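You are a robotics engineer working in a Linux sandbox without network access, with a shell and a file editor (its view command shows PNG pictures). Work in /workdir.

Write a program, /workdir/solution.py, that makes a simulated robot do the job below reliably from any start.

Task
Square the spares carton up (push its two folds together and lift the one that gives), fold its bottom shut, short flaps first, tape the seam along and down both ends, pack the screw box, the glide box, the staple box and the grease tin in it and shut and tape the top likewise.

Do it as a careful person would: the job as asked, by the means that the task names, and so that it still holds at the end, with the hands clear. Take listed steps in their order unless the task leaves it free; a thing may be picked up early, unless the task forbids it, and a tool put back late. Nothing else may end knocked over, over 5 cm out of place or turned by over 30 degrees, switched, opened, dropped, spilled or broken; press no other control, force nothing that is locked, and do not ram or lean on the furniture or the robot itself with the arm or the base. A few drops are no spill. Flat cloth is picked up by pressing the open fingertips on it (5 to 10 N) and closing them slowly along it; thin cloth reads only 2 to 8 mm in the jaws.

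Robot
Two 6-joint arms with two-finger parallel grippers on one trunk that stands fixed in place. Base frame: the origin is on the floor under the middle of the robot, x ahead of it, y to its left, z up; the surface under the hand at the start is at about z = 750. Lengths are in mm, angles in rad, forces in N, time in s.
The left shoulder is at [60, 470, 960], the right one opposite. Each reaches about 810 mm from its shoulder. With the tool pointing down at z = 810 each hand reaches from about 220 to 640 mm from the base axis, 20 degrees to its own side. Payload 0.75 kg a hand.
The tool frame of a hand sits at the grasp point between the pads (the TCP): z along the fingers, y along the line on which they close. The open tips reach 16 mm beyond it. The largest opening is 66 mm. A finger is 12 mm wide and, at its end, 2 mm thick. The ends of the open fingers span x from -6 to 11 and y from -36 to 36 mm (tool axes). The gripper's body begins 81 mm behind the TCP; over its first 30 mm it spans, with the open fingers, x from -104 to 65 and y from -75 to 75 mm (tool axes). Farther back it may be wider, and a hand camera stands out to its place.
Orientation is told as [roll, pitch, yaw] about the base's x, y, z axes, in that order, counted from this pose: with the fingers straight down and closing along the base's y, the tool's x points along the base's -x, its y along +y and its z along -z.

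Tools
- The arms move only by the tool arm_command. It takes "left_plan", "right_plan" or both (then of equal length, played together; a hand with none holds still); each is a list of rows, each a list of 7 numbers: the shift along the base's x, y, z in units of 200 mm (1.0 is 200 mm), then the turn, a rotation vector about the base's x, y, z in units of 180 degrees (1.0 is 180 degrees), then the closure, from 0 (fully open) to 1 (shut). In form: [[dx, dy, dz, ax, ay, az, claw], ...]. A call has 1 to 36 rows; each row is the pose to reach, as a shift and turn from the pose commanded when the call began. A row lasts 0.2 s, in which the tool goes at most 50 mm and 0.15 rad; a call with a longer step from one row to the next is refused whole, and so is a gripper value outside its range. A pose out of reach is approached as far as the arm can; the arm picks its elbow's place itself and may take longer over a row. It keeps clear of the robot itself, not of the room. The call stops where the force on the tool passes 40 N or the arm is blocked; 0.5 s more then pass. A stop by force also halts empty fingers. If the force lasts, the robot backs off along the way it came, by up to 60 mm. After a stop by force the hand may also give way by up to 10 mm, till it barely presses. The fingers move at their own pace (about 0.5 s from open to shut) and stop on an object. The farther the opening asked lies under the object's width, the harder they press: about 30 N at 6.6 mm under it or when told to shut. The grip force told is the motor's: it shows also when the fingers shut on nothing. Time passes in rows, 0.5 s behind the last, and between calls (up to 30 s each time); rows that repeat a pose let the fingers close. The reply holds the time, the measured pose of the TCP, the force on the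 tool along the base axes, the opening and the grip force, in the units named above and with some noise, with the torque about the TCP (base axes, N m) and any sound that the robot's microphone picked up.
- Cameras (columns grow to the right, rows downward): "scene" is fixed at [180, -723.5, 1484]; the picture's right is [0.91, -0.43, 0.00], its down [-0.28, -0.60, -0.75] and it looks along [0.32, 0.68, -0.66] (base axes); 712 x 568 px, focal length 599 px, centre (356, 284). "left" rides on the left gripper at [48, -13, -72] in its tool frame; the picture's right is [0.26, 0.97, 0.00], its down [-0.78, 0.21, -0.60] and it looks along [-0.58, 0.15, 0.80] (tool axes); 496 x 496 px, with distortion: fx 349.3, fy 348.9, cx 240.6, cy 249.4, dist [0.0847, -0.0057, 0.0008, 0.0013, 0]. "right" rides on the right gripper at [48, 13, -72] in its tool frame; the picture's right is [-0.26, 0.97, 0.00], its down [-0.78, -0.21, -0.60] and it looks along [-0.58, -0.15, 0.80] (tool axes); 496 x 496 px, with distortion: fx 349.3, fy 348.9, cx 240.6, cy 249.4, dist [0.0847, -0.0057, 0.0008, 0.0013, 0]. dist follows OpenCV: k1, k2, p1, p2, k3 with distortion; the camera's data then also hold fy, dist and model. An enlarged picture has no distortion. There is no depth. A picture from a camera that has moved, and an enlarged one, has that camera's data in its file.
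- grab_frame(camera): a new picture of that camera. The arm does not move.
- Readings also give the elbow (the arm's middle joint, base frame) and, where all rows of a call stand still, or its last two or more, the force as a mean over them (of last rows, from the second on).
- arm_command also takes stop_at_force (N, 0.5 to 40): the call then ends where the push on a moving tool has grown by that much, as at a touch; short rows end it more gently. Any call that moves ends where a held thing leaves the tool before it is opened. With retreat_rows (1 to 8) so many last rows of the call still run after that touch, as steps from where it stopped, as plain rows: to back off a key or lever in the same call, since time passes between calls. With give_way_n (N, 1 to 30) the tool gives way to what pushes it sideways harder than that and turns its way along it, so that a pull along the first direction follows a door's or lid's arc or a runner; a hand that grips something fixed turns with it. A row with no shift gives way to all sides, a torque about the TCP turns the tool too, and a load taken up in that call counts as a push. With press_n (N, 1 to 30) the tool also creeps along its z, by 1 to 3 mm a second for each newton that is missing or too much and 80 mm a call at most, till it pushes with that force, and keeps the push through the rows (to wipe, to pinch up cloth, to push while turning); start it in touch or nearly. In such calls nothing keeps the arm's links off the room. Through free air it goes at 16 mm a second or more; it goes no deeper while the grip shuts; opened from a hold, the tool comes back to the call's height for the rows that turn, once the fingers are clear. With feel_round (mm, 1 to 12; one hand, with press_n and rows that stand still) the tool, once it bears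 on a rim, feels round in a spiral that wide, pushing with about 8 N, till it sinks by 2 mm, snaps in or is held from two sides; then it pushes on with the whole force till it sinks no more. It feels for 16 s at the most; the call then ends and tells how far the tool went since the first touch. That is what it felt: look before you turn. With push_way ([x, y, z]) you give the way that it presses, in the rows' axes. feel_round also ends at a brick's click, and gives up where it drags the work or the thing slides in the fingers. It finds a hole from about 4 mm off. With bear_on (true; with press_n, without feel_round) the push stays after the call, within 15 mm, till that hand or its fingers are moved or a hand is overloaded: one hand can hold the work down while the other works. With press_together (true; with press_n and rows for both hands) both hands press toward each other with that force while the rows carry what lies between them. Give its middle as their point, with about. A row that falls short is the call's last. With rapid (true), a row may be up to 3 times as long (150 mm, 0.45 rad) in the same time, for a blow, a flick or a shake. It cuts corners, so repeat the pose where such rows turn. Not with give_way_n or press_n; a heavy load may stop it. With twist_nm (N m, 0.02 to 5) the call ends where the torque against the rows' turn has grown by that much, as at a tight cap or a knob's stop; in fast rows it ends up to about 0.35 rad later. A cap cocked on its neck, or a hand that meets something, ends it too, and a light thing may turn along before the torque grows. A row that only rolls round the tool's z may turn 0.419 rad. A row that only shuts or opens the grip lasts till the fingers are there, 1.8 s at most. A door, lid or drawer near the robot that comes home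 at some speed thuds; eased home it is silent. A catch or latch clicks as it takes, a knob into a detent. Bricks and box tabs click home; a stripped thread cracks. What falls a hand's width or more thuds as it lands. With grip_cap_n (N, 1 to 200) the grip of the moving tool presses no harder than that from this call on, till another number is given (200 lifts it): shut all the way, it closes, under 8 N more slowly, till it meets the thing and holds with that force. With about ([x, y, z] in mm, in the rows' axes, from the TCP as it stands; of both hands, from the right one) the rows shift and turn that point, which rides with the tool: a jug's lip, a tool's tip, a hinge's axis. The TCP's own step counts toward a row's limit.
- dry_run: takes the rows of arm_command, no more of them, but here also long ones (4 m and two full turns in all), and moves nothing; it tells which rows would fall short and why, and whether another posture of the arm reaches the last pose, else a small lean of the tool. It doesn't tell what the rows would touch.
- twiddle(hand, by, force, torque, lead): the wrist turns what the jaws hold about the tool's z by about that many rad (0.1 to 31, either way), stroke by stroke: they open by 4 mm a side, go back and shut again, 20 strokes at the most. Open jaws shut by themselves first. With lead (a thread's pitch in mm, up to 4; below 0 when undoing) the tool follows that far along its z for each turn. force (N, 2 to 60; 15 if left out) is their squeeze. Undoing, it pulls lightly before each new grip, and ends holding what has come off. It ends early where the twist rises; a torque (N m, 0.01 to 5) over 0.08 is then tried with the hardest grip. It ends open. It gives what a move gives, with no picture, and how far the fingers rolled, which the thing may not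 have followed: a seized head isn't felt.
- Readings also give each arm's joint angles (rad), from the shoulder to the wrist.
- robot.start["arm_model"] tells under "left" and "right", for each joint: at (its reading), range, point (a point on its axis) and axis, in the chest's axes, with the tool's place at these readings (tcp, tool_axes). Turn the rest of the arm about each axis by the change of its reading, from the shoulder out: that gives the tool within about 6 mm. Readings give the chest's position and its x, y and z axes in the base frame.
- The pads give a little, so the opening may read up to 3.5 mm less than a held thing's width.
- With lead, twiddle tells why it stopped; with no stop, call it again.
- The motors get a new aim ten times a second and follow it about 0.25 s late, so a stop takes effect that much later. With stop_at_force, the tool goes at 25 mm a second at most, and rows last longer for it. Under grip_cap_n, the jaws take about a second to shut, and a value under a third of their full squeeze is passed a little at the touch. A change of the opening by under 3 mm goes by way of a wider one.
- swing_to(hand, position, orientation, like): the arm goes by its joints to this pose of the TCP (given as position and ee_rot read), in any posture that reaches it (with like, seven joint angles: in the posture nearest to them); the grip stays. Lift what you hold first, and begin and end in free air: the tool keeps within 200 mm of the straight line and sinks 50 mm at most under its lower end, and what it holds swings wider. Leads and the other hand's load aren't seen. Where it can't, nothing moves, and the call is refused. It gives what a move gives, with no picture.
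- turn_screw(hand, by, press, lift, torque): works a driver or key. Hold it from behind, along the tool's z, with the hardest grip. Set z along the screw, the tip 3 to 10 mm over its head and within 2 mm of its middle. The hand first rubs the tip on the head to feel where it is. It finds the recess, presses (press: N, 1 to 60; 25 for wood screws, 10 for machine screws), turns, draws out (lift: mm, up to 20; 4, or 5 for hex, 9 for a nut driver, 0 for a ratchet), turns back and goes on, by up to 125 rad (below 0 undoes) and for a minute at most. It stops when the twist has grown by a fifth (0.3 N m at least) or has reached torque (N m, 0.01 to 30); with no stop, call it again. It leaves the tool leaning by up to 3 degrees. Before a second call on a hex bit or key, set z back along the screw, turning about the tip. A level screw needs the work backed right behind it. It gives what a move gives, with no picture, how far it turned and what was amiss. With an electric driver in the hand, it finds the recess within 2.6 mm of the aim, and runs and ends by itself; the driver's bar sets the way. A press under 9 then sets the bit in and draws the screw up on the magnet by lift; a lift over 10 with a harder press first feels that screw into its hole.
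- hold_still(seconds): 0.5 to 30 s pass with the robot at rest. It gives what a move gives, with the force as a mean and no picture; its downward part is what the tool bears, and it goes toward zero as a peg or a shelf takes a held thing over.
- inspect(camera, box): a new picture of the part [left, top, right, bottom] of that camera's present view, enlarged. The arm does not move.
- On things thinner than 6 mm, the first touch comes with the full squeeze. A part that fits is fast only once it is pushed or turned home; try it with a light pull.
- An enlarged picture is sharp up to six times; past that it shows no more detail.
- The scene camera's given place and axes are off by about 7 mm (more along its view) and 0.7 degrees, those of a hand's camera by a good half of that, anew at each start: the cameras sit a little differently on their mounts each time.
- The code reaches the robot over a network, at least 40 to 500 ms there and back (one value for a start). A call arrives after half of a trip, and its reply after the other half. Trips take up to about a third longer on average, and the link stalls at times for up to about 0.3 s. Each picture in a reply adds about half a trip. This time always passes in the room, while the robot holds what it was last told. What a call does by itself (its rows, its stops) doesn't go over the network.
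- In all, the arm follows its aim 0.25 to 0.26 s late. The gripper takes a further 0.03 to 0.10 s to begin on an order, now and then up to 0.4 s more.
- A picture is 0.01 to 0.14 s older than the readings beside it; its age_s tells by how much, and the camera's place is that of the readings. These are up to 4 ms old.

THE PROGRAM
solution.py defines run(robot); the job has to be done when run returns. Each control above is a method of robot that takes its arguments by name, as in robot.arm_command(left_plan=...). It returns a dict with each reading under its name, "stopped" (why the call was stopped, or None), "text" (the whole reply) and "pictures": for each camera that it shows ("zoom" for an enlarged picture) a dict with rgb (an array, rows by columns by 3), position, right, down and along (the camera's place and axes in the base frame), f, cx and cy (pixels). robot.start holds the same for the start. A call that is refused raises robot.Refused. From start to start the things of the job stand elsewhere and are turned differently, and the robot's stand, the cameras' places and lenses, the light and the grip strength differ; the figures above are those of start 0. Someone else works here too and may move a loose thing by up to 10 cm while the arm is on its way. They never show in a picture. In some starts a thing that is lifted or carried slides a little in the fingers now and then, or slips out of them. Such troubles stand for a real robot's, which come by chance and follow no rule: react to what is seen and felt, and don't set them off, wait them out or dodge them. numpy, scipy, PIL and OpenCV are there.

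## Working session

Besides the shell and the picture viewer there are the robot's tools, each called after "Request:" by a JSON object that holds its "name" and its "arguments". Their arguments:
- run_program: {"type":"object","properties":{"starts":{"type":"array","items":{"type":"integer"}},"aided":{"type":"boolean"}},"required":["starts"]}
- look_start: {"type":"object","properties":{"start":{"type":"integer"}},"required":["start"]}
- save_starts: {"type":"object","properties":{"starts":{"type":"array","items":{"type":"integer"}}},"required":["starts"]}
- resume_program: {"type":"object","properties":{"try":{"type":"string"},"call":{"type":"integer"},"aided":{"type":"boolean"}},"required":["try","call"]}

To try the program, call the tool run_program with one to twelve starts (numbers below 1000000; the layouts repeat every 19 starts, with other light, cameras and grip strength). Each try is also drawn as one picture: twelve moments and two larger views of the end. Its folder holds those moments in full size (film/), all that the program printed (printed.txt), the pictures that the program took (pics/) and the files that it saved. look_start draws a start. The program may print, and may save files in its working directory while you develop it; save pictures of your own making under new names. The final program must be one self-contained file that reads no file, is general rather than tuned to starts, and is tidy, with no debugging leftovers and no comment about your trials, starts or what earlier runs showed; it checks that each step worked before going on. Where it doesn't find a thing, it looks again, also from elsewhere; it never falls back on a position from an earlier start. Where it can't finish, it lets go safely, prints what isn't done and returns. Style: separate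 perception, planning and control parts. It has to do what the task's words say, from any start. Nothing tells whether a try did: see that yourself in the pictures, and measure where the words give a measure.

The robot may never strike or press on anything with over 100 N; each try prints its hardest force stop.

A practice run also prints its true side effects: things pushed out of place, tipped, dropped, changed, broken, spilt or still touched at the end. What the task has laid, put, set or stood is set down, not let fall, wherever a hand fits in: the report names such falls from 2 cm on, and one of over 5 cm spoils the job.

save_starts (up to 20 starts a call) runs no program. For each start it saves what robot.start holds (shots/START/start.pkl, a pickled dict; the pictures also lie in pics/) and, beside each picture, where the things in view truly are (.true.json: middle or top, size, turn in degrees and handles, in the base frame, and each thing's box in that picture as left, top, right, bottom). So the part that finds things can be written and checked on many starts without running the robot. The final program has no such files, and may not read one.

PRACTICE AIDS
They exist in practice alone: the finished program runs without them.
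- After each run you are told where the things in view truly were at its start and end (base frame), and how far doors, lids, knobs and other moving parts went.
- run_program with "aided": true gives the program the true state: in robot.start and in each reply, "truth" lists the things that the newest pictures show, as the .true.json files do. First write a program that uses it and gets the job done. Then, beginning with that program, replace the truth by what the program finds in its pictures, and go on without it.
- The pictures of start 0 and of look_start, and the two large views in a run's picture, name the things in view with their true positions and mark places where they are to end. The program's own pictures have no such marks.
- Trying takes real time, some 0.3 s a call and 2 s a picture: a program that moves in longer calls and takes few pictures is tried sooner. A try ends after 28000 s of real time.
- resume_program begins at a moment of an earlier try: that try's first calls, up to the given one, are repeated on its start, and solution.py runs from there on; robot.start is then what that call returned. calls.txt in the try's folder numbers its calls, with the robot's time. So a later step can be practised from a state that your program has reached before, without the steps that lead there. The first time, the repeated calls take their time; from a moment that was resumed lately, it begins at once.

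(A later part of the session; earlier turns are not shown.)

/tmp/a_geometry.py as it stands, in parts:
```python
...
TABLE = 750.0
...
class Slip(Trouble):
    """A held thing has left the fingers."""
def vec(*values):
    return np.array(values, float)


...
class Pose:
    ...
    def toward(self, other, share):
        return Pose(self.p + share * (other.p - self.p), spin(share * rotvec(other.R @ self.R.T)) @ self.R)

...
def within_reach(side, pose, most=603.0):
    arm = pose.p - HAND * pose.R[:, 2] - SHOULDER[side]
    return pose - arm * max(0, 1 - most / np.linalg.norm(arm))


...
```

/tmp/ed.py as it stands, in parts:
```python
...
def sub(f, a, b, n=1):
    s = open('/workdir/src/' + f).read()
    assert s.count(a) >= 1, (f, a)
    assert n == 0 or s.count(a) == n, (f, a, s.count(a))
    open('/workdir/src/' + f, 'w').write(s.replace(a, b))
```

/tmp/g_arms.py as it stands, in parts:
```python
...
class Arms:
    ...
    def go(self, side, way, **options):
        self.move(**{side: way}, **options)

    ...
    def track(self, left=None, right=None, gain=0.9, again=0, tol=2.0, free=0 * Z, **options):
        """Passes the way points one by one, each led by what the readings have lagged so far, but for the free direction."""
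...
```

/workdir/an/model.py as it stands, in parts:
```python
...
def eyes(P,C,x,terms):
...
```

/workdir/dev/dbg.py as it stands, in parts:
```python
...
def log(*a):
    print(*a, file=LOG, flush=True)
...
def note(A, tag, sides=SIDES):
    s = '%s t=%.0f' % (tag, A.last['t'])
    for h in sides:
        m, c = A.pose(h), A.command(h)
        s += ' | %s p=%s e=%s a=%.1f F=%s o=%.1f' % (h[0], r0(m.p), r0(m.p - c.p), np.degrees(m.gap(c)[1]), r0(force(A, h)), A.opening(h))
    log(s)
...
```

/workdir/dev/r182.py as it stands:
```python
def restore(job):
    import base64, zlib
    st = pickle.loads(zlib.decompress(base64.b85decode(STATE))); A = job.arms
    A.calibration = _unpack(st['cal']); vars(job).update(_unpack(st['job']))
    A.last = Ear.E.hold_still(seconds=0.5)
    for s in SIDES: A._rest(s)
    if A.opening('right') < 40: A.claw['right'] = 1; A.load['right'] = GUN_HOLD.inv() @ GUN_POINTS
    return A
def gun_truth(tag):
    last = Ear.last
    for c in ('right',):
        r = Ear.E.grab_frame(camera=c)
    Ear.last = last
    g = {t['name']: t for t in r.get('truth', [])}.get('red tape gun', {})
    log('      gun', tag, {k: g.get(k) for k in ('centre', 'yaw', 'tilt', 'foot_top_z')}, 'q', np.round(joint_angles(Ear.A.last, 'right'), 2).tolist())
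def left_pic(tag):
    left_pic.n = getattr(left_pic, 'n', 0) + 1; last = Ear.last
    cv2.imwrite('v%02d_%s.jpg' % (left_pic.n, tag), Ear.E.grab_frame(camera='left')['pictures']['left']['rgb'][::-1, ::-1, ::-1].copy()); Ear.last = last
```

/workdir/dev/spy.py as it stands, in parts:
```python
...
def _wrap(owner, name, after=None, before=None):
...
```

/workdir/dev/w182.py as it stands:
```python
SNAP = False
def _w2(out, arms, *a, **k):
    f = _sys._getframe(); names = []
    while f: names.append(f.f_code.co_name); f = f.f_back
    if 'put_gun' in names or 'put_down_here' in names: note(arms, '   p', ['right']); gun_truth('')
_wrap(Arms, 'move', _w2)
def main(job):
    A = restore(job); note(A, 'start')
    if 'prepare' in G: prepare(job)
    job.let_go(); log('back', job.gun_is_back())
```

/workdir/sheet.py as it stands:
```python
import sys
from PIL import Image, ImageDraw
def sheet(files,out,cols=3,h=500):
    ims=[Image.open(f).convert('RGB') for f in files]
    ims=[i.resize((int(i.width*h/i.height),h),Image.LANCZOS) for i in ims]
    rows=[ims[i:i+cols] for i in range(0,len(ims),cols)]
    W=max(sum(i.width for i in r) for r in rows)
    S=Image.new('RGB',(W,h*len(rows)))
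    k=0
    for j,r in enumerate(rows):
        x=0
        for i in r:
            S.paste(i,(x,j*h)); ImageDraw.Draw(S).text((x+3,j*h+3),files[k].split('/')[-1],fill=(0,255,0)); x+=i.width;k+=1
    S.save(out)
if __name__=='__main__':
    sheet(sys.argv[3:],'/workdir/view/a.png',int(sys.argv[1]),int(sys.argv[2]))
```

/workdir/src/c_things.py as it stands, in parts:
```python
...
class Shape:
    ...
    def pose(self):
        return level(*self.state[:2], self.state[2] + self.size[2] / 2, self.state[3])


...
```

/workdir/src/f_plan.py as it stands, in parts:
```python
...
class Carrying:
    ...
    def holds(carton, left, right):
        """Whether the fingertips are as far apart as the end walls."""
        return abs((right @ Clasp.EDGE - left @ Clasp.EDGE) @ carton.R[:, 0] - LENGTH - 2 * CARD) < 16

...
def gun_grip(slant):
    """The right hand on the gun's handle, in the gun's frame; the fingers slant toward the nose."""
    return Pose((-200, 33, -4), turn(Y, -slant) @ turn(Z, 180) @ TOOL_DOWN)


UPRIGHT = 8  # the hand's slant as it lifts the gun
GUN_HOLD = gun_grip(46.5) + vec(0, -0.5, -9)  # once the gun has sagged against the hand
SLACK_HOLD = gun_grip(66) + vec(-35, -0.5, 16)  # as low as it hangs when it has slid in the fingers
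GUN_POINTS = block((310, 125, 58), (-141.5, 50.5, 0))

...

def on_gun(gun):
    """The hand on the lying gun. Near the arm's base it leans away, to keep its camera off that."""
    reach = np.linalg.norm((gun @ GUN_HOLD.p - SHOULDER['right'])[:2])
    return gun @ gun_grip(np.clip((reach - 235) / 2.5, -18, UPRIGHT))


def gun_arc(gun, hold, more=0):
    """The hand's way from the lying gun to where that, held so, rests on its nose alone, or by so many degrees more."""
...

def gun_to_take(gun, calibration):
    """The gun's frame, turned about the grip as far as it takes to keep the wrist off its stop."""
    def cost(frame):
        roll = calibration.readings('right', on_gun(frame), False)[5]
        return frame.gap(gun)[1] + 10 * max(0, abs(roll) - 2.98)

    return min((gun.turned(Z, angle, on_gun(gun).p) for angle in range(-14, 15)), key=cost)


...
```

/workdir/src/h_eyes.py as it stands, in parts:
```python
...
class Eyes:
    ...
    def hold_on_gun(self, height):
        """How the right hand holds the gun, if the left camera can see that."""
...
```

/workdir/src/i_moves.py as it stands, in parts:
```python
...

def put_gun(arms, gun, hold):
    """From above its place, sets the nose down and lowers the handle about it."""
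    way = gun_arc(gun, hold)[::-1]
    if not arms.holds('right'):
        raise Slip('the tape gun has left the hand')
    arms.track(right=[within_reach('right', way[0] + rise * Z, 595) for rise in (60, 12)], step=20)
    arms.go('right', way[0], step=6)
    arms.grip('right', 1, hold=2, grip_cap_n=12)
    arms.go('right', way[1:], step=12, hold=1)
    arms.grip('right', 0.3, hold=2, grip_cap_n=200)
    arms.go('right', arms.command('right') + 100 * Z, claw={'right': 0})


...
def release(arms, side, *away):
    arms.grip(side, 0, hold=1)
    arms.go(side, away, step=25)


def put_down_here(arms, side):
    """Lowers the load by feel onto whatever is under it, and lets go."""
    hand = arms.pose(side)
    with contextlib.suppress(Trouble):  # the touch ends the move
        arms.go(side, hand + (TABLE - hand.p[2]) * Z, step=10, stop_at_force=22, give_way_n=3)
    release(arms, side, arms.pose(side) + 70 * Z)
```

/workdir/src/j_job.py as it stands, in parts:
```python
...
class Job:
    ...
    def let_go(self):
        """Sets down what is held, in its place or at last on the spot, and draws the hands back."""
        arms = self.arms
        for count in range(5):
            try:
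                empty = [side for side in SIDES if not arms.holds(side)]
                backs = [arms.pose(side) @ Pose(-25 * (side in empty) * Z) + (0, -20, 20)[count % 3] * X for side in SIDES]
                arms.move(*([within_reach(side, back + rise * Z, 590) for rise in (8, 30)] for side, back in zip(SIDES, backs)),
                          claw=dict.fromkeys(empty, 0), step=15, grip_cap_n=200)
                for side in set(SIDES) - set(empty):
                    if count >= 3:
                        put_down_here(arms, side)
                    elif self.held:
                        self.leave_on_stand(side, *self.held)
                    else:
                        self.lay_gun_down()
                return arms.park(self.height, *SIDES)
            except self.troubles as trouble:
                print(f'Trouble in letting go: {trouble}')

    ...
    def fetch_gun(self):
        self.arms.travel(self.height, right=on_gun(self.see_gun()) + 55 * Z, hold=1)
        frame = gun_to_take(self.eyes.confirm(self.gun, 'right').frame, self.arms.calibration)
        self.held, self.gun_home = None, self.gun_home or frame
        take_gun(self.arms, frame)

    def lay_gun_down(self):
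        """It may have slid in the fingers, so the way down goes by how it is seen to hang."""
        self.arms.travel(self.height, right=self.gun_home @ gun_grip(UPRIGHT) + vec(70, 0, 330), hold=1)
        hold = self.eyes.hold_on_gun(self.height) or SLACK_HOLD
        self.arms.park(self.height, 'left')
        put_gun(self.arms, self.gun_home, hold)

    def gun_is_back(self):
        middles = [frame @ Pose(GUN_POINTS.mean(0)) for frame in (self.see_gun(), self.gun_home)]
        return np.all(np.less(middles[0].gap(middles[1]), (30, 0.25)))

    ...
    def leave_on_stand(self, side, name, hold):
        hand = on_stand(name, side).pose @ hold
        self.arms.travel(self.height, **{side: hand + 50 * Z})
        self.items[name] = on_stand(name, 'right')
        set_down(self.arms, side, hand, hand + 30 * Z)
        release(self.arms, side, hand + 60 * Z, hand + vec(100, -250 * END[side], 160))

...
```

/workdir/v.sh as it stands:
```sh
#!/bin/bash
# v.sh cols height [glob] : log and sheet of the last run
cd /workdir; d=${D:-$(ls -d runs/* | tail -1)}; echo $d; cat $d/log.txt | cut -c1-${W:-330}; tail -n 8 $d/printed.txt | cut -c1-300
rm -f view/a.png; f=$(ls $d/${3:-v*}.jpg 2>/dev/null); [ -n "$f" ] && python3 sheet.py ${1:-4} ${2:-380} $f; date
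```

```bash
cd /workdir && W=220 ./v.sh
```

```text
runs/116_start182
start t=1088 | l p=219,-42,1200 e=0,0,0 a=0.0 F=3,-18,11 o=66.1 | r p=372,-184,1154 e=0,0,0 a=0.0 F=3,3,-4 o=21.6
      ! stopped 1125.6 stopped in row 16 (right hand): the force on the tool changed by as much as was asked; the commanded pose now lies on th
   before release t=1126 | r p=395,-608,988 e=0,0,0 a=0.0 F=0,0,0 o=21.6
      gun  {'centre': [419.0, -593.0, 892.0], 'yaw': -2.0, 'tilt': 62, 'foot_top_z': [742.0, 1042.0]} q [-0.44, -0.04, 1.88, 0.09, 1.22, 2.72]
   p t=1128 | r p=393,-606,988 e=-1,1,0 a=0.5 F=-5,3,-3 o=65.7
      gun  {'centre': [333.0, -510.0, 799.0], 'yaw': -41.0, 'tilt': 90, 'foot_top_z': [686.0, 913.0]} q [-0.44, -0.04, 1.88, 0.09, 1.22, 2.72]
   p t=1129 | r p=399,-608,1061 e=4,-1,4 a=1.1 F=0,0,-5 o=65.7
      gun  {'centre': [333.0, -510.0, 799.0], 'yaw': -41.0, 'tilt': 90, 'foot_top_z': [686.0, 913.0]} q [-0.44, -0.07, 1.67, 0.09, 1.44, 2.74]
    see NOTHING tape gun [401,-573,751,0,-1] m=0.77 d=0.6 t=1149 c=31
    see NOTHING tape gun [401,-573,751,0,-1] m=0.77 d=0.6 t=1155 c=33
    see NOTHING tape gun [401,-573,751,0,-1] m=0.77 d=0.6 t=1161 c=35
    disc NOTHING tape gun
    disc NOTHING tape gun
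    disc NOTHING tape gun
    disc NOTHING tape gun
    disc NOTHING tape gun
    disc NOTHING tape gun
    disc NOTHING tape gun
    disc NOTHING tape gun
Traceback (most recent call last):
  File "solution.py", line 1974, in run
    main(job) if 'main' in G else job.run()
    ~~~~^^^^^
  File "solution.py", line 2065, in main
    job.let_go(); log('back', job.gun_is_back())
                              ~~~~~~~~~~~~~~~^^
  File "solution.py", line 1806, in gun_is_back
    middles = [frame @ Pose(GUN_POINTS.mean(0)) for frame in (self.see_gun(), self.gun_home)]
                                                              ~~~~~~~~~~~~^^
  File "solution.py", line 1789, in see_gun
    self.gun = self.locate(lambda guess: self.eyes.find([guess], self.height, 360, 66, right=0), [self.gun], self.gun)
               ~~~~~~~~~~~^^^^^^^^^^^^^^^^^^^^^^^^^^^^^^^^^^^^^^^^^^^^^^^^^^^^^^^^^^^^^^^^^^^^^^^^^^^^^^^^^^^^^^^^^^^^
  File "solution.py", line 1716, in locate
    raise Unseen(f'the {shape.name} was not found')
<run_path>.Unseen: the tape gun was not found

END t=1210 c=53
Trouble in letting go: injected
Trouble in letting go: injected
Trouble in letting go: injected
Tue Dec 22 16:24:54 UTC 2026
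```

```bash
cd /workdir && python3 - <<'E'
from ed import sub
sub('f_plan.py','''SLACK_HOLD = gun_grip(66) + vec(-35, -0.5, 16)  # as low as it hangs when it has slid in the fingers
''','')
sub('f_plan.py','''def gun_to_take(gun, calibration):''','''def felt_arc(gun, hand):
    """That way for a gun that has slid in the fingers, and whose nose has met the table with the hand here."""
    hold = gun_grip(UPRIGHT + math.degrees(math.asin(np.clip((hand.p[2] - TABLE - 25) / 245, 0, 1)))) + vec(-35, 0, 16)
    return gun_arc(gun + (hand.p - gun_arc(gun, hold)[-1].p) * (1, 1, 0), hold)


def gun_to_take(gun, calibration):''')
sub('i_moves.py','''

def put_down_here(arms, side):
    """Lowers the load by feel onto whatever is under it, and lets go."""
    hand = arms.pose(side)
    with contextlib.suppress(Trouble):  # the touch ends the move
        arms.go(side, hand + (TABLE - hand.p[2]) * Z, step=10, stop_at_force=22, give_way_n=3)
    release(arms, side, arms.pose(side) + 70 * Z)
''','')
sub('i_moves.py','''def put_gun(arms, gun, hold):
    """From above its place, sets the nose down and lowers the handle about it."""
    way = gun_arc(gun, hold)[::-1]
    if not arms.holds('right'):
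        raise Slip('the tape gun has left the hand')
    arms.track(right=[within_reach('right', way[0] + rise * Z, 595) for rise in (60, 12)], step=20)
    arms.go('right', way[0], step=6)
''','''def lower_by_feel(arms, side):
    """Straight down, till the load meets what is under it. Gives the hand's pose there."""
    hand = arms.pose(side)
    with contextlib.suppress(Trouble):  # the touch stops the move
        arms.go(side, hand + (TABLE + 20 - hand.p[2]) * Z, step=12, stop_at_force=14)
    return arms.pose(side)


def put_gun(arms, gun, hold):
    """From above its place, sets the nose down, by feel if the hold isn't known, and lowers the handle about it."""
    if not arms.holds('right'):
        raise Slip('the tape gun has left the hand')
    if hold:
        way = gun_arc(gun, hold)[::-1]
        arms.track(right=[within_reach('right', way[0] + rise * Z, 595) for rise in (60, 12)], step=20)
        arms.go('right', way[0], step=6)
    else:
        way = felt_arc(gun, lower_by_feel(arms, 'right'))[::-1]
''')
sub('j_job.py','''                    if count >= 3:
                        put_down_here(arms, side)
                    elif self.held:
                        self.leave_on_stand(side, *self.held)
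                    else:
                        self.lay_gun_down()
''','''                    if count == 4:
                        release(arms, side, lower_by_feel(arms, side) + 70 * Z)
                    elif self.held:
                        self.leave_on_stand(side, *self.held)
                    else:
                        self.lay_gun_down(by_feel=count > 0)
''')
sub('j_job.py','''    def lay_gun_down(self):
        """It may have slid in the fingers, so the way down goes by how it is seen to hang."""''','''    def lay_gun_down(self, by_feel=False):
        """It may have slid in the fingers, so the way down goes by how it is seen or felt to hang."""''')
sub('j_job.py','hold = self.eyes.hold_on_gun(self.height) or SLACK_HOLD','hold = None if by_feel else self.eyes.hold_on_gun(self.height)')
E
tail -n 8 src/i_moves.py | cat -A | cut -c1-60
cat > /tmp/p.py <<'E'
_wrap(G, 'lower_by_feel', lambda out, arms, side: (note(arms, '   felt', [side]), gun_truth('')))
def main(job):
    A = restore(job); note(A, 'start')
    job.lay_gun_down(by_feel=True); log('back', job.gun_is_back())
    log('--- usual hold, by feel'); job.fetch_gun(); job.lay_gun_down(by_feel=True); log('back', job.gun_is_back())
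    log('--- usual hold, by sight'); job.fetch_gun(); job.lay_gun_down(); log('back', job.gun_is_back())
E
./b.sh dev/spy.py dev/st182.py dev/r182.py dev/w182.py /tmp/p.py
```

```text
    return arms.pose(side).p[2] - hand.p[2]$
$
$
def release(arms, side, *away):$
    arms.grip(side, 0, hold=1)$
    arms.go(side, away, step=25)$
$
$
```

Request:
{"name": "resume_program", "arguments": {"try": "113_start182", "call": 536, "aided": true}}

```text
start 182: the program ran to its end; ended at 1195 s after 47 calls; force stops 0; side effects: tape gun is still touched; picture: runs/117_start182/film.png
truly, at the start (base frame, mm): spares carton middle [370.0, -106.0, 752.0], turned -92.0 degrees; screw box middle [384.0, 136.0, 771.0], turned 96.0 degrees; spares carton inside top [328.0, -105.0, 828.0], turned -92.0 degrees; glide box middle [270.0, 216.0, 781.0], turned 96.0 degrees; staple box middle [372.0, 227.0, 768.0], turned 96.0 degrees; grease tin middle [280.0, 125.0, 774.0], turned 96.0 degrees; picking tray middle [327.0, 176.0, 757.0], turned 96.0 degrees; spares carton left bottom flap middle [289.0, -69.0, 758.0], turned to 0.0 degrees (shut 90.0, open 0.0); spares carton front bottom flap middle [284.0, -104.0, 752.0], turned to 0.0 degrees (shut 90.0, open 0.0); spares carton left wall middle [371.0, -71.0, 758.0], turned to 2.0 degrees (shut 90.0, open 0.0); screw middle [536.0, -26.0, 821.0], turned -90.0 degrees; spares carton back bottom flap middle [280.0, -253.0, 761.0], turned to 0.0 degrees (shut 90.0, open 0.0); spares carton back wall middle [366.0, -256.0, 761.0], turned to 178.0 degrees (shut 90.0, open 0.0); spares carton left top flap middle [454.0, -73.0, 758.0], turned to 0.0 degrees (shut 90.0, open 0.0); spares carton right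 bottom flap middle [282.0, -289.0, 754.0], turned to -0.0 degrees (shut 90.0, open 0.0); spares carton front top flap middle [457.0, -109.0, 752.0], turned to 0.0 degrees (shut 90.0, open 0.0)
truly, at the end (base frame, mm): spares carton middle [389.0, -104.0, 800.0], turned -55.0 degrees; spares carton back top flap middle [290.0, -180.0, 873.0], turned to 48.9 degrees (shut 90.0, open 0.0); spares carton right top flap middle [369.0, -212.0, 844.0], turned to 90.1 degrees (shut 90.0, open 0.0); spares carton back wall middle [267.0, -197.0, 800.0], turned to 92.5 degrees (shut 90.0, open 0.0); spares carton front top flap middle [366.0, -120.0, 873.0], turned to 48.4 degrees (shut 90.0, open 0.0); spares carton right wall middle [392.0, -242.0, 800.0], turned to 87.5 degrees (shut 90.0, open 0.0); spares carton left top flap middle [287.0, -89.0, 845.0], turned to 88.6 degrees (shut 90.0, open 0.0); spares carton right bottom flap middle [369.0, -212.0, 755.0], turned to 89.7 degrees (shut 90.0, open 0.0); red tape gun middle [323.0, -580.0, 805.0], turned -2.0 degrees; spares carton left wall middle [264.0, -59.0, 800.0], turned to 87.5 degrees (shut 90.0, open 0.0); spares carton front bottom flap middle [358.0, -126.0, 752.0], turned to 90.0 degrees (shut 90.0, open 0.0); carton leaflet middle [670.0, -260.0, 963.0], turned -90.0 degrees
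truly, parts that move: spares carton left bottom flap turns from 90 (shut) to 0 (open) degrees: 0 at the start, 0 to 89.7 on the way, 89.7 at the end; spares carton front bottom flap turns from 90 (shut) to 0 (open) degrees: 0 at the start, 0 to 90 on the way, 90 at the end; spares carton left wall turns from 90 (shut) to 0 (open) degrees: 2 at the start, 2 to 87.5 on the way, 87.5 at the end; spares carton back bottom flap turns from 90 (shut) to 0 (open) degrees: 0 at the start, 0 to 90 on the way, 90 at the end; spares carton back wall turns from 90 (shut) to 0 (open) degrees: 178 at the start, 92.5 to 178 on the way, 92.5 at the end; spares carton left top flap turns from 90 (shut) to 0 (open) degrees: 0 at the start, 0 to 88.6 on the way, 88.6 at the end; spares carton right bottom flap turns from 90 (shut) to 0 (open) degrees: -0 at the start, -0 to 89.7 on the way, 89.7 at the end; spares carton front top flap turns from 90 (shut) to 0 (open) degrees: 0 at the start, 0 to 48.4 on the way, 48.4 at the end
```

```bash
cd /workdir && W=125 ./v.sh
```

```text
runs/117_start182
start t=1088 | l p=219,-42,1200 e=0,0,0 a=0.0 F=3,-18,11 o=66.1 | r p=372,-184,1154 e=0,0,0 a=0.0 F=3,3,-4 o=21.6
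      ! stopped 1112.3 stopped in row 12 (right hand): the force on the tool changed by as much as was asked; the commanded p
   felt t=1112 | r p=374,-599,981 e=0,0,0 a=0.0 F=-7,4,-4 o=21.6
      gun  {'centre': [404.0, -583.0, 889.0], 'yaw': -1.0, 'tilt': 58, 'foot_top_z': [743.0, 1035.0]} q [-0.44, -0.1, 1.97, 0
   p t=1114 | r p=374,-599,981 e=0,0,0 a=0.1 F=-2,1,-2 o=21.6
      gun  {'centre': [404.0, -583.0, 889.0], 'yaw': -1.0, 'tilt': 58, 'foot_top_z': [743.0, 1035.0]} q [-0.44, -0.1, 1.97, 0
   p t=1120 | r p=235,-600,802 e=5,-2,5 a=1.3 F=3,-2,5 o=15.7
      gun  {'centre': [323.0, -583.0, 810.0], 'yaw': -2.0, 'tilt': 16, 'foot_top_z': [737.0, 883.0]} q [-0.59, 0.08, 2.52, -0
   p t=1122 | r p=233,-599,801 e=4,-1,5 a=1.1 F=1,-1,4 o=46.2
      gun  {'centre': [323.0, -580.0, 805.0], 'yaw': -2.0, 'tilt': 23, 'foot_top_z': [718.0, 891.0]} q [-0.59, 0.08, 2.52, -0
   p t=1124 | r p=232,-599,905 e=3,0,8 a=1.2 F=0,0,-6 o=66.0
      gun  {'centre': [323.0, -580.0, 805.0], 'yaw': -2.0, 'tilt': 23, 'foot_top_z': [718.0, 891.0]} q [-0.58, -0.24, 2.4, -0
    put_gun done   t=1124 c=18
    see tape gun [366,-571,752,4,-2] m=0.60 d=0.9 | true 359,-572,805 yaw -2.0 t=1133 c=23
    see NOTHING tape gun [401,-573,751,0,-1] m=0.77 d=0.6 t=1138 c=25
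    see NOTHING tape gun [401,-573,751,0,-1] m=0.77 d=0.6 t=1145 c=27
    disc NOTHING tape gun
    disc NOTHING tape gun
    disc NOTHING tape gun
    disc NOTHING tape gun
    disc tape gun [370,-577,751,9,-4] m=0.76 d=1.3 | true 359,-572,805 yaw -2.0
    disc NOTHING tape gun
    disc NOTHING tape gun
    disc NOTHING tape gun
Traceback (most recent call last):
  File "solution.py", line 1982, in run
    main(job) if 'main' in G else job.run()
    ~~~~^^^^^
  File "solution.py", line 2077, in main
    job.lay_gun_down(by_feel=True); log('back', job.gun_is_back())
                                                ~~~~~~~~~~~~~~~^^
  File "solution.py", line 1814, in gun_is_back
    middles = [frame @ Pose(GUN_POINTS.mean(0)) for frame in (self.see_gun(), self.gun_home)]
                                                              ~~~~~~~~~~~~^^
  File "solution.py", line 1797, in see_gun
    self.gun = self.locate(lambda guess: self.eyes.find([guess], self.height, 360, 66, right=0), [self.gun], self.gun)
               ~~~~~~~~~~~^^^^^^^^^^^^^^^^^^^^^^^^^^^^^^^^^^^^^^^^^^^^^^^^^^^^^^^^^^^^^^^^^^^^^^^^^^^^^^^^^^^^^^^^^^^^
  File "solution.py", line 1724, in locate
    raise Unseen(f'the {shape.name} was not found')
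<run_path>.Unseen: the tape gun was not found

END t=1195 c=47
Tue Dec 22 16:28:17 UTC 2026
```

```bash
cd /workdir && python3 - <<'E'
from ed import sub
sub('f_plan.py','''def felt_arc(gun, hand):
    """That way for a gun that has slid in the fingers, and whose nose has met the table with the hand here."""
    hold = gun_grip(UPRIGHT + math.degrees(math.asin(np.clip((hand.p[2] - TABLE - 25) / 245, 0, 1)))) + vec(-35, 0, 16)
    return gun_arc(gun + (hand.p - gun_arc(gun, hold)[-1].p) * (1, 1, 0), hold)


''','')
sub('f_plan.py','''def on_gun(gun):''','''def felt_hold(hand):
    """How the gun hangs if its nose meets the table with the hand here: the farther it has slid, the higher that is."""
    share = np.clip((hand.p[2] - TABLE - 140) / 90, 0, 1.4)
    return GUN_HOLD.toward(gun_grip(66) + vec(-35, -0.5, 16), share)


def on_gun(gun):''')
sub('i_moves.py','''    """From above its place, sets the nose down, by feel if the hold isn't known, and lowers the handle about it."""
    if not arms.holds('right'):
        raise Slip('the tape gun has left the hand')
    if hold:
        way = gun_arc(gun, hold)[::-1]
        arms.track(right=[within_reach('right', way[0] + rise * Z, 595) for rise in (60, 12)], step=20)
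        arms.go('right', way[0], step=6)
    else:
        way = felt_arc(gun, lower_by_feel(arms, 'right'))[::-1]
''','''    """From above its place, sets the nose down and lowers the handle about it. A hold that wasn't seen is felt first."""
    if not arms.holds('right'):
        raise Slip('the tape gun has left the hand')
    if not hold:
        hold = felt_hold(lower_by_feel(arms, 'right'))
        arms.go('right', arms.pose('right') + 40 * Z, step=20)
    way = gun_arc(gun, hold)[::-1]
    arms.track(right=[within_reach('right', way[0] + rise * Z, 595) for rise in (60, 12)], step=20)
    arms.go('right', way[0], step=6)
''')
E
./b.sh dev/spy.py dev/st182.py dev/r182.py dev/w182.py /tmp/p.py
```

```text
(no output)
```

Request:
{"name": "resume_program", "arguments": {"try": "113_start182", "call": 536, "aided": true}}

```text
start 182: the program ran to its end; ended at 1275 s after 103 calls; force stops 0; side effects: none; picture: runs/118_start182/film.png
truly, at the start (base frame, mm): spares carton middle [370.0, -106.0, 752.0], turned -92.0 degrees; screw box middle [384.0, 136.0, 771.0], turned 96.0 degrees; spares carton inside top [328.0, -105.0, 828.0], turned -92.0 degrees; glide box middle [270.0, 216.0, 781.0], turned 96.0 degrees; staple box middle [372.0, 227.0, 768.0], turned 96.0 degrees; grease tin middle [280.0, 125.0, 774.0], turned 96.0 degrees; picking tray middle [327.0, 176.0, 757.0], turned 96.0 degrees; spares carton left bottom flap middle [289.0, -69.0, 758.0], turned to 0.0 degrees (shut 90.0, open 0.0); spares carton front bottom flap middle [284.0, -104.0, 752.0], turned to 0.0 degrees (shut 90.0, open 0.0); spares carton left wall middle [371.0, -71.0, 758.0], turned to 2.0 degrees (shut 90.0, open 0.0); screw middle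 [536.0, -26.0, 821.0], turned -90.0 degrees; spares carton back bottom flap middle [280.0, -253.0, 761.0], turned to 0.0 degrees (shut 90.0, open 0.0); spares carton back wall middle [366.0, -256.0, 761.0], turned to 178.0 degrees (shut 90.0, open 0.0); spares carton left top flap middle [454.0, -73.0, 758.0], turned to 0.0 degrees (shut 90.0, open 0.0); spares carton right bottom flap middle [282.0, -289.0, 754.0], turned to -0.0 degrees (shut 90.0, open 0.0); spares carton front top flap middle [457.0, -109.0, 752.0], turned to 0.0 degrees (shut 90.0, open 0.0)
truly, at the end (base frame, mm): spares carton middle [389.0, -104.0, 800.0], turned -55.0 degrees; staple box middle [291.0, -94.0, 826.0], turned 35.0 degrees; red tape gun middle [354.0, -582.0, 779.0], turned 0.0 degrees; spares carton right top flap middle [369.0, -212.0, 844.0], turned to 90.1 degrees (shut 90.0, open 0.0); spares carton right wall middle [392.0, -242.0, 800.0], turned to 87.5 degrees (shut 90.0, open 0.0); spares carton back top flap middle [290.0, -180.0, 873.0], turned to 48.9 degrees (shut 90.0, open 0.0); spares carton back wall middle [267.0, -197.0, 800.0], turned to 92.5 degrees (shut 90.0, open 0.0); tension knob middle [664.0, -689.0, 846.0], turned to 720.0 degrees (shut 0.0, open 2160.0)
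truly, parts that move: spares carton left bottom flap turns from 90 (shut) to 0 (open) degrees: 0 at the start, 0 to 89.7 on the way, 89.7 at the end; spares carton front bottom flap turns from 90 (shut) to 0 (open) degrees: 0 at the start, 0 to 90 on the way, 90 at the end; spares carton left wall turns from 90 (shut) to 0 (open) degrees: 2 at the start, 2 to 2 on the way, 2 at the end; spares carton back bottom flap turns from 90 (shut) to 0 (open) degrees: 0 at the start, 0 to 0 on the way, 0 at the end; spares carton back wall turns from 90 (shut) to 0 (open) degrees: 178 at the start, 92.5 to 178 on the way, 92.5 at the end; spares carton left top flap turns from 90 (shut) to 0 (open) degrees: 0 at the start, 0 to 88.6 on the way, 88.6 at the end; spares carton right bottom flap turns from 90 (shut) to 0 (open) degrees: -0 at the start, -0 to -0 on the way, -0 at the end; spares carton front top flap turns from 90 (shut) to 0 (open) degrees: 0 at the start, 0 to 48.4 on the way, 48.4 at the end
```

```bash
cd /workdir && W=100 ./v.sh | sed "s/, 'foot.*//"
```

```text
runs/118_start182
start t=1088 | l p=219,-42,1200 e=0,0,0 a=0.0 F=3,-18,11 o=66.1 | r p=372,-184,1154 e=0,0,0 a=0.0 F=
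      ! stopped 1112.3 stopped in row 12 (right hand): the force on the tool changed by as much as w
   felt t=1112 | r p=375,-598,982 e=0,0,0 a=0.0 F=-7,2,-5 o=21.6
      gun  {'centre': [403.0, -583.0, 890.0], 'yaw': -1.0, 'tilt': 59
   p t=1114 | r p=376,-598,1023 e=1,0,1 a=0.1 F=1,-1,-9 o=21.6
      gun  {'centre': [404.0, -583.0, 931.0], 'yaw': -1.0, 'tilt': 59
   p t=1115 | r p=423,-602,1040 e=1,-2,1 a=0.2 F=-10,3,-9 o=21.6
      gun  {'centre': [452.0, -587.0, 948.0], 'yaw': -1.0, 'tilt': 58
   p t=1117 | r p=422,-601,990 e=1,-2,0 a=0.7 F=1,0,0 o=21.6
      gun  {'centre': [451.0, -585.0, 897.0], 'yaw': -1.0, 'tilt': 59
   p t=1118 | r p=423,-601,984 e=2,-1,6 a=0.2 F=1,0,11 o=21.6
      gun  {'centre': [453.0, -586.0, 893.0], 'yaw': -1.0, 'tilt': 58
   p t=1120 | r p=423,-601,984 e=2,-1,6 a=0.4 F=-1,0,11 o=22.2
      gun  {'centre': [453.0, -586.0, 893.0], 'yaw': -2.0, 'tilt': 58
   p t=1125 | r p=274,-602,805 e=3,-2,7 a=0.6 F=-1,0,14 o=22.2
      gun  {'centre': [355.0, -584.0, 780.0], 'yaw': -1.0, 'tilt': 1
   p t=1127 | r p=273,-601,804 e=2,-2,6 a=0.6 F=1,-1,6 o=45.8
      gun  {'centre': [356.0, -584.0, 779.0], 'yaw': -1.0, 'tilt': 0
   p t=1129 | r p=271,-601,900 e=0,-2,2 a=1.0 F=0,0,-5 o=66.0
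      gun  {'centre': [356.0, -584.0, 779.0], 'yaw': -1.0, 'tilt': 0
    put_gun done   t=1129 c=26
    see tape gun [400,-575,751,0,-1] m=0.86 d=0.8 | true 392,-575,779 yaw -1.0 t=1139 c=31
back True
--- usual hold, by feel
    see tape gun [399,-575,751,0,-1] m=0.85 d=0.8 | true 392,-575,779 yaw -1.0 t=1140 c=33
    conf tape gun [400,-575,751,0,0] m=0.74 d=0.6 | true 392,-575,779 yaw -1.0 t=1149 c=36
    take_gun done   t=1164 c=42
      ! stopped 1183.8 stopped in row 28 (right hand): the force on the tool changed by as much as w
   felt t=1184 | r p=375,-603,775 e=0,0,0 a=0.0 F=-1,1,-2 o=21.6
      gun  {'centre': [422.0, -587.0, 781.0], 'yaw': 0.0, 'tilt': 3
   p t=1186 | r p=375,-604,817 e=0,0,2 a=0.4 F=1,-2,-12 o=21.6
      gun  {'centre': [424.0, -587.0, 809.0], 'yaw': 0.0, 'tilt': 12
   p t=1188 | r p=365,-599,951 e=4,2,-1 a=0.4 F=1,0,-11 o=21.6
      gun  {'centre': [413.0, -583.0, 926.0], 'yaw': -1.0, 'tilt': 33
   p t=1190 | r p=358,-599,907 e=-1,2,3 a=0.9 F=0,0,1 o=21.6
      gun  {'centre': [405.0, -583.0, 879.0], 'yaw': -1.0, 'tilt': 35
   p t=1191 | r p=361,-600,894 e=-1,0,2 a=0.6 F=1,0,0 o=21.6
      gun  {'centre': [408.0, -584.0, 866.0], 'yaw': -1.0, 'tilt': 34
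   p t=1193 | r p=362,-599,893 e=1,1,1 a=0.4 F=0,0,2 o=21.8
      gun  {'centre': [409.0, -583.0, 864.0], 'yaw': -1.0, 'tilt': 36
   p t=1196 | r p=309,-599,782 e=3,1,6 a=0.6 F=2,-1,3 o=21.8
      gun  {'centre': [358.0, -581.0, 782.0], 'yaw': 0.0, 'tilt': 2
   p t=1198 | r p=309,-599,781 e=3,1,5 a=0.5 F=2,-1,4 o=46.1
      gun  {'centre': [357.0, -582.0, 779.0], 'yaw': 0.0, 'tilt': 0
   p t=1199 | r p=312,-599,881 e=6,1,5 a=1.0 F=0,1,-6 o=65.9
      gun  {'centre': [357.0, -582.0, 779.0], 'yaw': 0.0, 'tilt': 0
    put_gun done   t=1199 c=64
    see tape gun [400,-572,751,0,-1] m=0.85 d=0.8 | true 393,-572,779 yaw 0.0 t=1209 c=68
back True
--- usual hold, by sight
    see tape gun [400,-572,751,0,-1] m=0.85 d=0.8 | true 393,-572,779 yaw 0.0 t=1210 c=70
    conf tape gun [401,-572,750,1,-1] m=0.75 d=0.3 | true 393,-572,779 yaw 0.0 t=1219 c=73
    take_gun done   t=1233 c=78
    hold [-0.3, 0.0, -1.0, 0.8, -1.7, 0.5] m=0.64 d=1.6 first m=0.64 n=1 o=21.6 t=1247 c=85
      true [4.4, 1.3, 7.4] [-1.6, -2.3, 1.7]
   p t=1255 | r p=362,-598,951 e=-3,2,-5 a=1.2 F=1,0,1 o=21.6
      gun  {'centre': [407.0, -582.0, 918.0], 'yaw': -1.0, 'tilt': 42
   p t=1256 | r p=366,-599,910 e=-2,3,-2 a=1.0 F=1,0,0 o=21.6
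      gun  {'centre': [410.0, -584.0, 878.0], 'yaw': -1.0, 'tilt': 41
   p t=1258 | r p=364,-599,895 e=-1,1,-1 a=0.1 F=-2,0,6 o=21.6
      gun  {'centre': [409.0, -584.0, 865.0], 'yaw': -1.0, 'tilt': 38
   p t=1260 | r p=363,-599,894 e=-2,1,-2 a=0.3 F=-1,0,4 o=22.1
      gun  {'centre': [408.0, -584.0, 864.0], 'yaw': -1.0, 'tilt': 38
   p t=1263 | r p=308,-600,776 e=1,0,0 a=0.3 F=1,-1,9 o=22.1
      gun  {'centre': [354.0, -582.0, 779.0], 'yaw': 0.0, 'tilt': 0
   p t=1265 | r p=308,-599,776 e=1,0,0 a=0.2 F=0,0,4 o=46.0
      gun  {'centre': [354.0, -582.0, 779.0], 'yaw': 0.0, 'tilt': 0
   p t=1266 | r p=309,-599,875 e=2,0,-1 a=0.5 F=0,0,-6 o=65.7
      gun  {'centre': [354.0, -582.0, 779.0], 'yaw': 0.0, 'tilt': 0
    put_gun done   t=1266 c=100
    see tape gun [398,-572,752,0,-1] m=0.85 d=0.8 | true 390,-572,779 yaw 0.0 t=1275 c=103
back True
END t=1275 c=103
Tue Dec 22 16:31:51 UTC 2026
```

```bash
cd /workdir && cat src/*.py > solution.py && mkdir -p old/src_119 && cp src/*.py old/src_119/; ls runs/113_start173/pics/*.png | xargs -n1 basename | sort -n | sed -n 20,42p | tr '\n' ' '; echo; sed -n 108,165p runs/113_start173/calls.txt | sed 's/ s arm_command//' | tr '\n' ';'
```

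```text
035_left.png 038_right.png 041_left.png 042_right.png 073_left.png 074_right.png 096_left.png 097_right.png 118_left.png 119_right.png 136_left.png 137_right.png 140_left.png 141_right.png 155_left.png 156_right.png 179_left.png 180_right.png 182_right.png 186_right.png 196_left.png 198_left.png 200_left.png 
108 257.9;109 263.3;110 263.6 s grab_frame;111 263.9 s grab_frame;112 270.2;113 270.4 s grab_frame;114 270.8 s grab_frame;115 279.8;116 281.5;117 282.9;118 284.4;119 285.8;120 287.3;121 288.2;122 289.3;123 290.2;124 291.6;125 293.6;126 298.1;127 298.4 s grab_frame;128 298.7 s grab_frame;129 304.5;130 305.6;131 306.5;132 307.6;133 308.7;134 310.0;135 311.1;136 312.2;137 313.4;138 314.3;139 315.2;140 316.1;141 317.0;142 317.9;143 319.0;144 320.0;145 320.9;146 321.8;147 324.1;148 327.7;149 327.9 s grab_frame;150 328.2 s grab_frame;151 334.6;152 334.8 s grab_frame;153 341.7;154 343.9;155 344.2 s grab_frame;156 345.9;157 347.2;158 352.1;159 356.7;160 358.1;161 366.1;162 367.6;163 370.6;164 370.8 s grab_frame;165 373.8;
```

```bash
cd /workdir && sed -n 66,111p runs/113_start173/calls.txt | sed 's/ s arm_command//' | tr '\n' ';'; d=runs/113_start173/pics; python3 sheet.py 3 420 $d/118_left.png $d/136_left.png $d/155_left.png $d/119_right.png $d/137_right.png $d/156_right.png
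```

```text
66 152.9;67 161.1;68 162.4;69 164.7;70 166.8;71 167.9;72 174.5;73 176.3 s swing_to;74 178.1 s swing_to;75 183.0;76 183.2 s grab_frame;77 183.5 s grab_frame;78 190.7;79 192.5 s swing_to;80 194.3 s swing_to;81 200.0;82 201.1;83 202.2;84 203.1;85 205.2;86 209.4;87 211.1;88 213.4;89 214.5;90 220.7;91 222.5 s swing_to;92 224.2 s swing_to;93 229.2;94 229.4 s grab_frame;95 229.7 s grab_frame;96 236.2;97 237.9;98 239.2;99 240.6;100 241.9;101 243.4;102 245.2;103 246.5;104 247.6 s swing_to;105 252.7;106 253.8;107 254.8 s swing_to;108 257.9;109 263.3;110 263.6 s grab_frame;111 263.9 s grab_frame;
```

View /workdir/view/a.png

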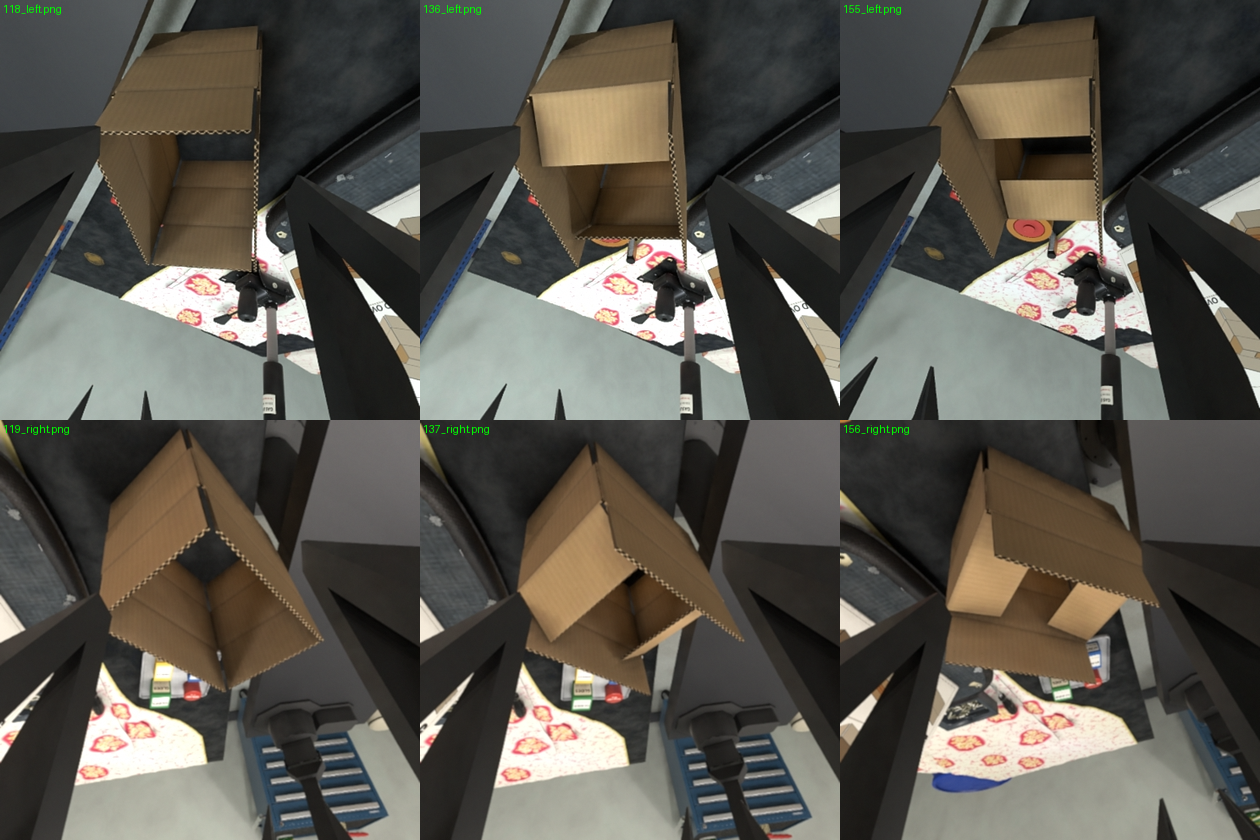

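```bash
cd /workdir && cmp <(cat src/*.py) solution.py && python3 -m py_compile solution.py && diff <(cat old/src_102/*.py) solution.py; python3 -m pyflakes solution.py 2>&1 | head -3
```

```text
586,588c586,588
<         """It may have slid along its handle, and then have swung down."""
<         changes = itertools.product((-75, -50, -25, 0, 20), range(-24, 97, 12)) if self.match < self.marks[1] else []
<         return [self.like([slide, 0, 0, 0, -swing, 0]) for slide, swing in changes]
---
>         """It may have slid along its handle or sunk toward the fingertips, and then have swung down."""
>         changes = itertools.product((-75, -50, -25, 0, 20), (0, 16, 32), range(-36, 97, 12)) if self.match < self.marks[1] else []
>         return [self.like([slide, 0, sink, 0, -swing, 0]) for slide, sink, swing in changes]
1004a1005,1010
> def felt_hold(hand):
>     """How the gun hangs if its nose meets the table with the hand here: the farther it has slid, the higher that is."""
>     share = np.clip((hand.p[2] - TABLE - 140) / 90, 0, 1.4)
>     return GUN_HOLD.toward(gun_grip(66) + vec(-35, -0.5, 16), share)
> 
> 
1013c1019,1020
<     grip, nose = on_gun(gun @ Pose(max(hold.p[0] - GUN_HOLD.p[0], -40) * X)), gun @ vec(6, 0, -29)
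---
>     slid = np.clip(hold.p - GUN_HOLD.p - 4 * Z, (-40, 0, 0), (40, 0, 24))
>     grip, nose = on_gun(gun @ Pose(slid)), gun @ vec(6, 0, -29)
1357,1360c1364,1370
<         for around in (-25, 20):
<             self.pictures += self.views(height, guess.frame @ vec(-130, 45, 0), 340, 25, left=around)
<         gun = best_of([refine(guess, self.pictures, (24, 16, 10, 6, 4, 3, 3))], self.pictures)
<         return gun and gun.hold
---
>         for arounds in ((-25, 20), (0,)):
>             for around in arounds:
>                 self.pictures += self.views(height, guess.frame @ vec(-130, 45, 0), 340, 25, left=around)
>             gun = best_of([refine(guess, self.pictures, (24, 16, 10, 6, 4, 3, 3))], self.pictures)
>             if gun:
>                 return gun.hold
>         return None
1524a1535,1542
> def lower_by_feel(arms, side):
>     """Straight down, till the load meets what is under it. Gives the hand's pose there."""
>     hand = arms.pose(side)
>     with contextlib.suppress(Trouble):  # the touch stops the move
>         arms.go(side, hand + (TABLE + 20 - hand.p[2]) * Z, step=12, stop_at_force=14)
>     return arms.pose(side)
> 
> 
1526,1527c1544
<     """From above its place, sets the nose down and lowers the handle about it."""
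<     way = gun_arc(gun, hold)[::-1]
---
>     """From above its place, sets the nose down and lowers the handle about it. A hold that wasn't seen is felt first."""
1529a1547,1550
>     if not hold:
>         hold = felt_hold(lower_by_feel(arms, 'right'))
>         arms.go('right', arms.pose('right') + 40 * Z, step=20)
>     way = gun_arc(gun, hold)[::-1]
1668c1689
<         """Sets down what is held, and draws the hands back."""
---
>         """Sets down what is held, in its place or at last on the spot, and draws the hands back."""
1677c1698,1700
<                     if self.held:
---
>                     if count == 4:
>                         release(arms, side, lower_by_feel(arms, side) + 70 * Z)
>                     elif self.held:
1680c1703
<                         self.lay_gun_down()
---
>                         self.lay_gun_down(by_feel=count > 0)
1783,1784c1806,1807
<     def lay_gun_down(self):
<         """It may have slid in the fingers, so the way down goes by how it is seen to hang."""
---
>     def lay_gun_down(self, by_feel=False):
>         """It may have slid in the fingers, so the way down goes by how it is seen or felt to hang."""
1786c1809
<         hold = self.eyes.hold_on_gun(self.height) or GUN_HOLD
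---
>         hold = None if by_feel else self.eyes.hold_on_gun(self.height)
python3.13: No module named pyflakes
```

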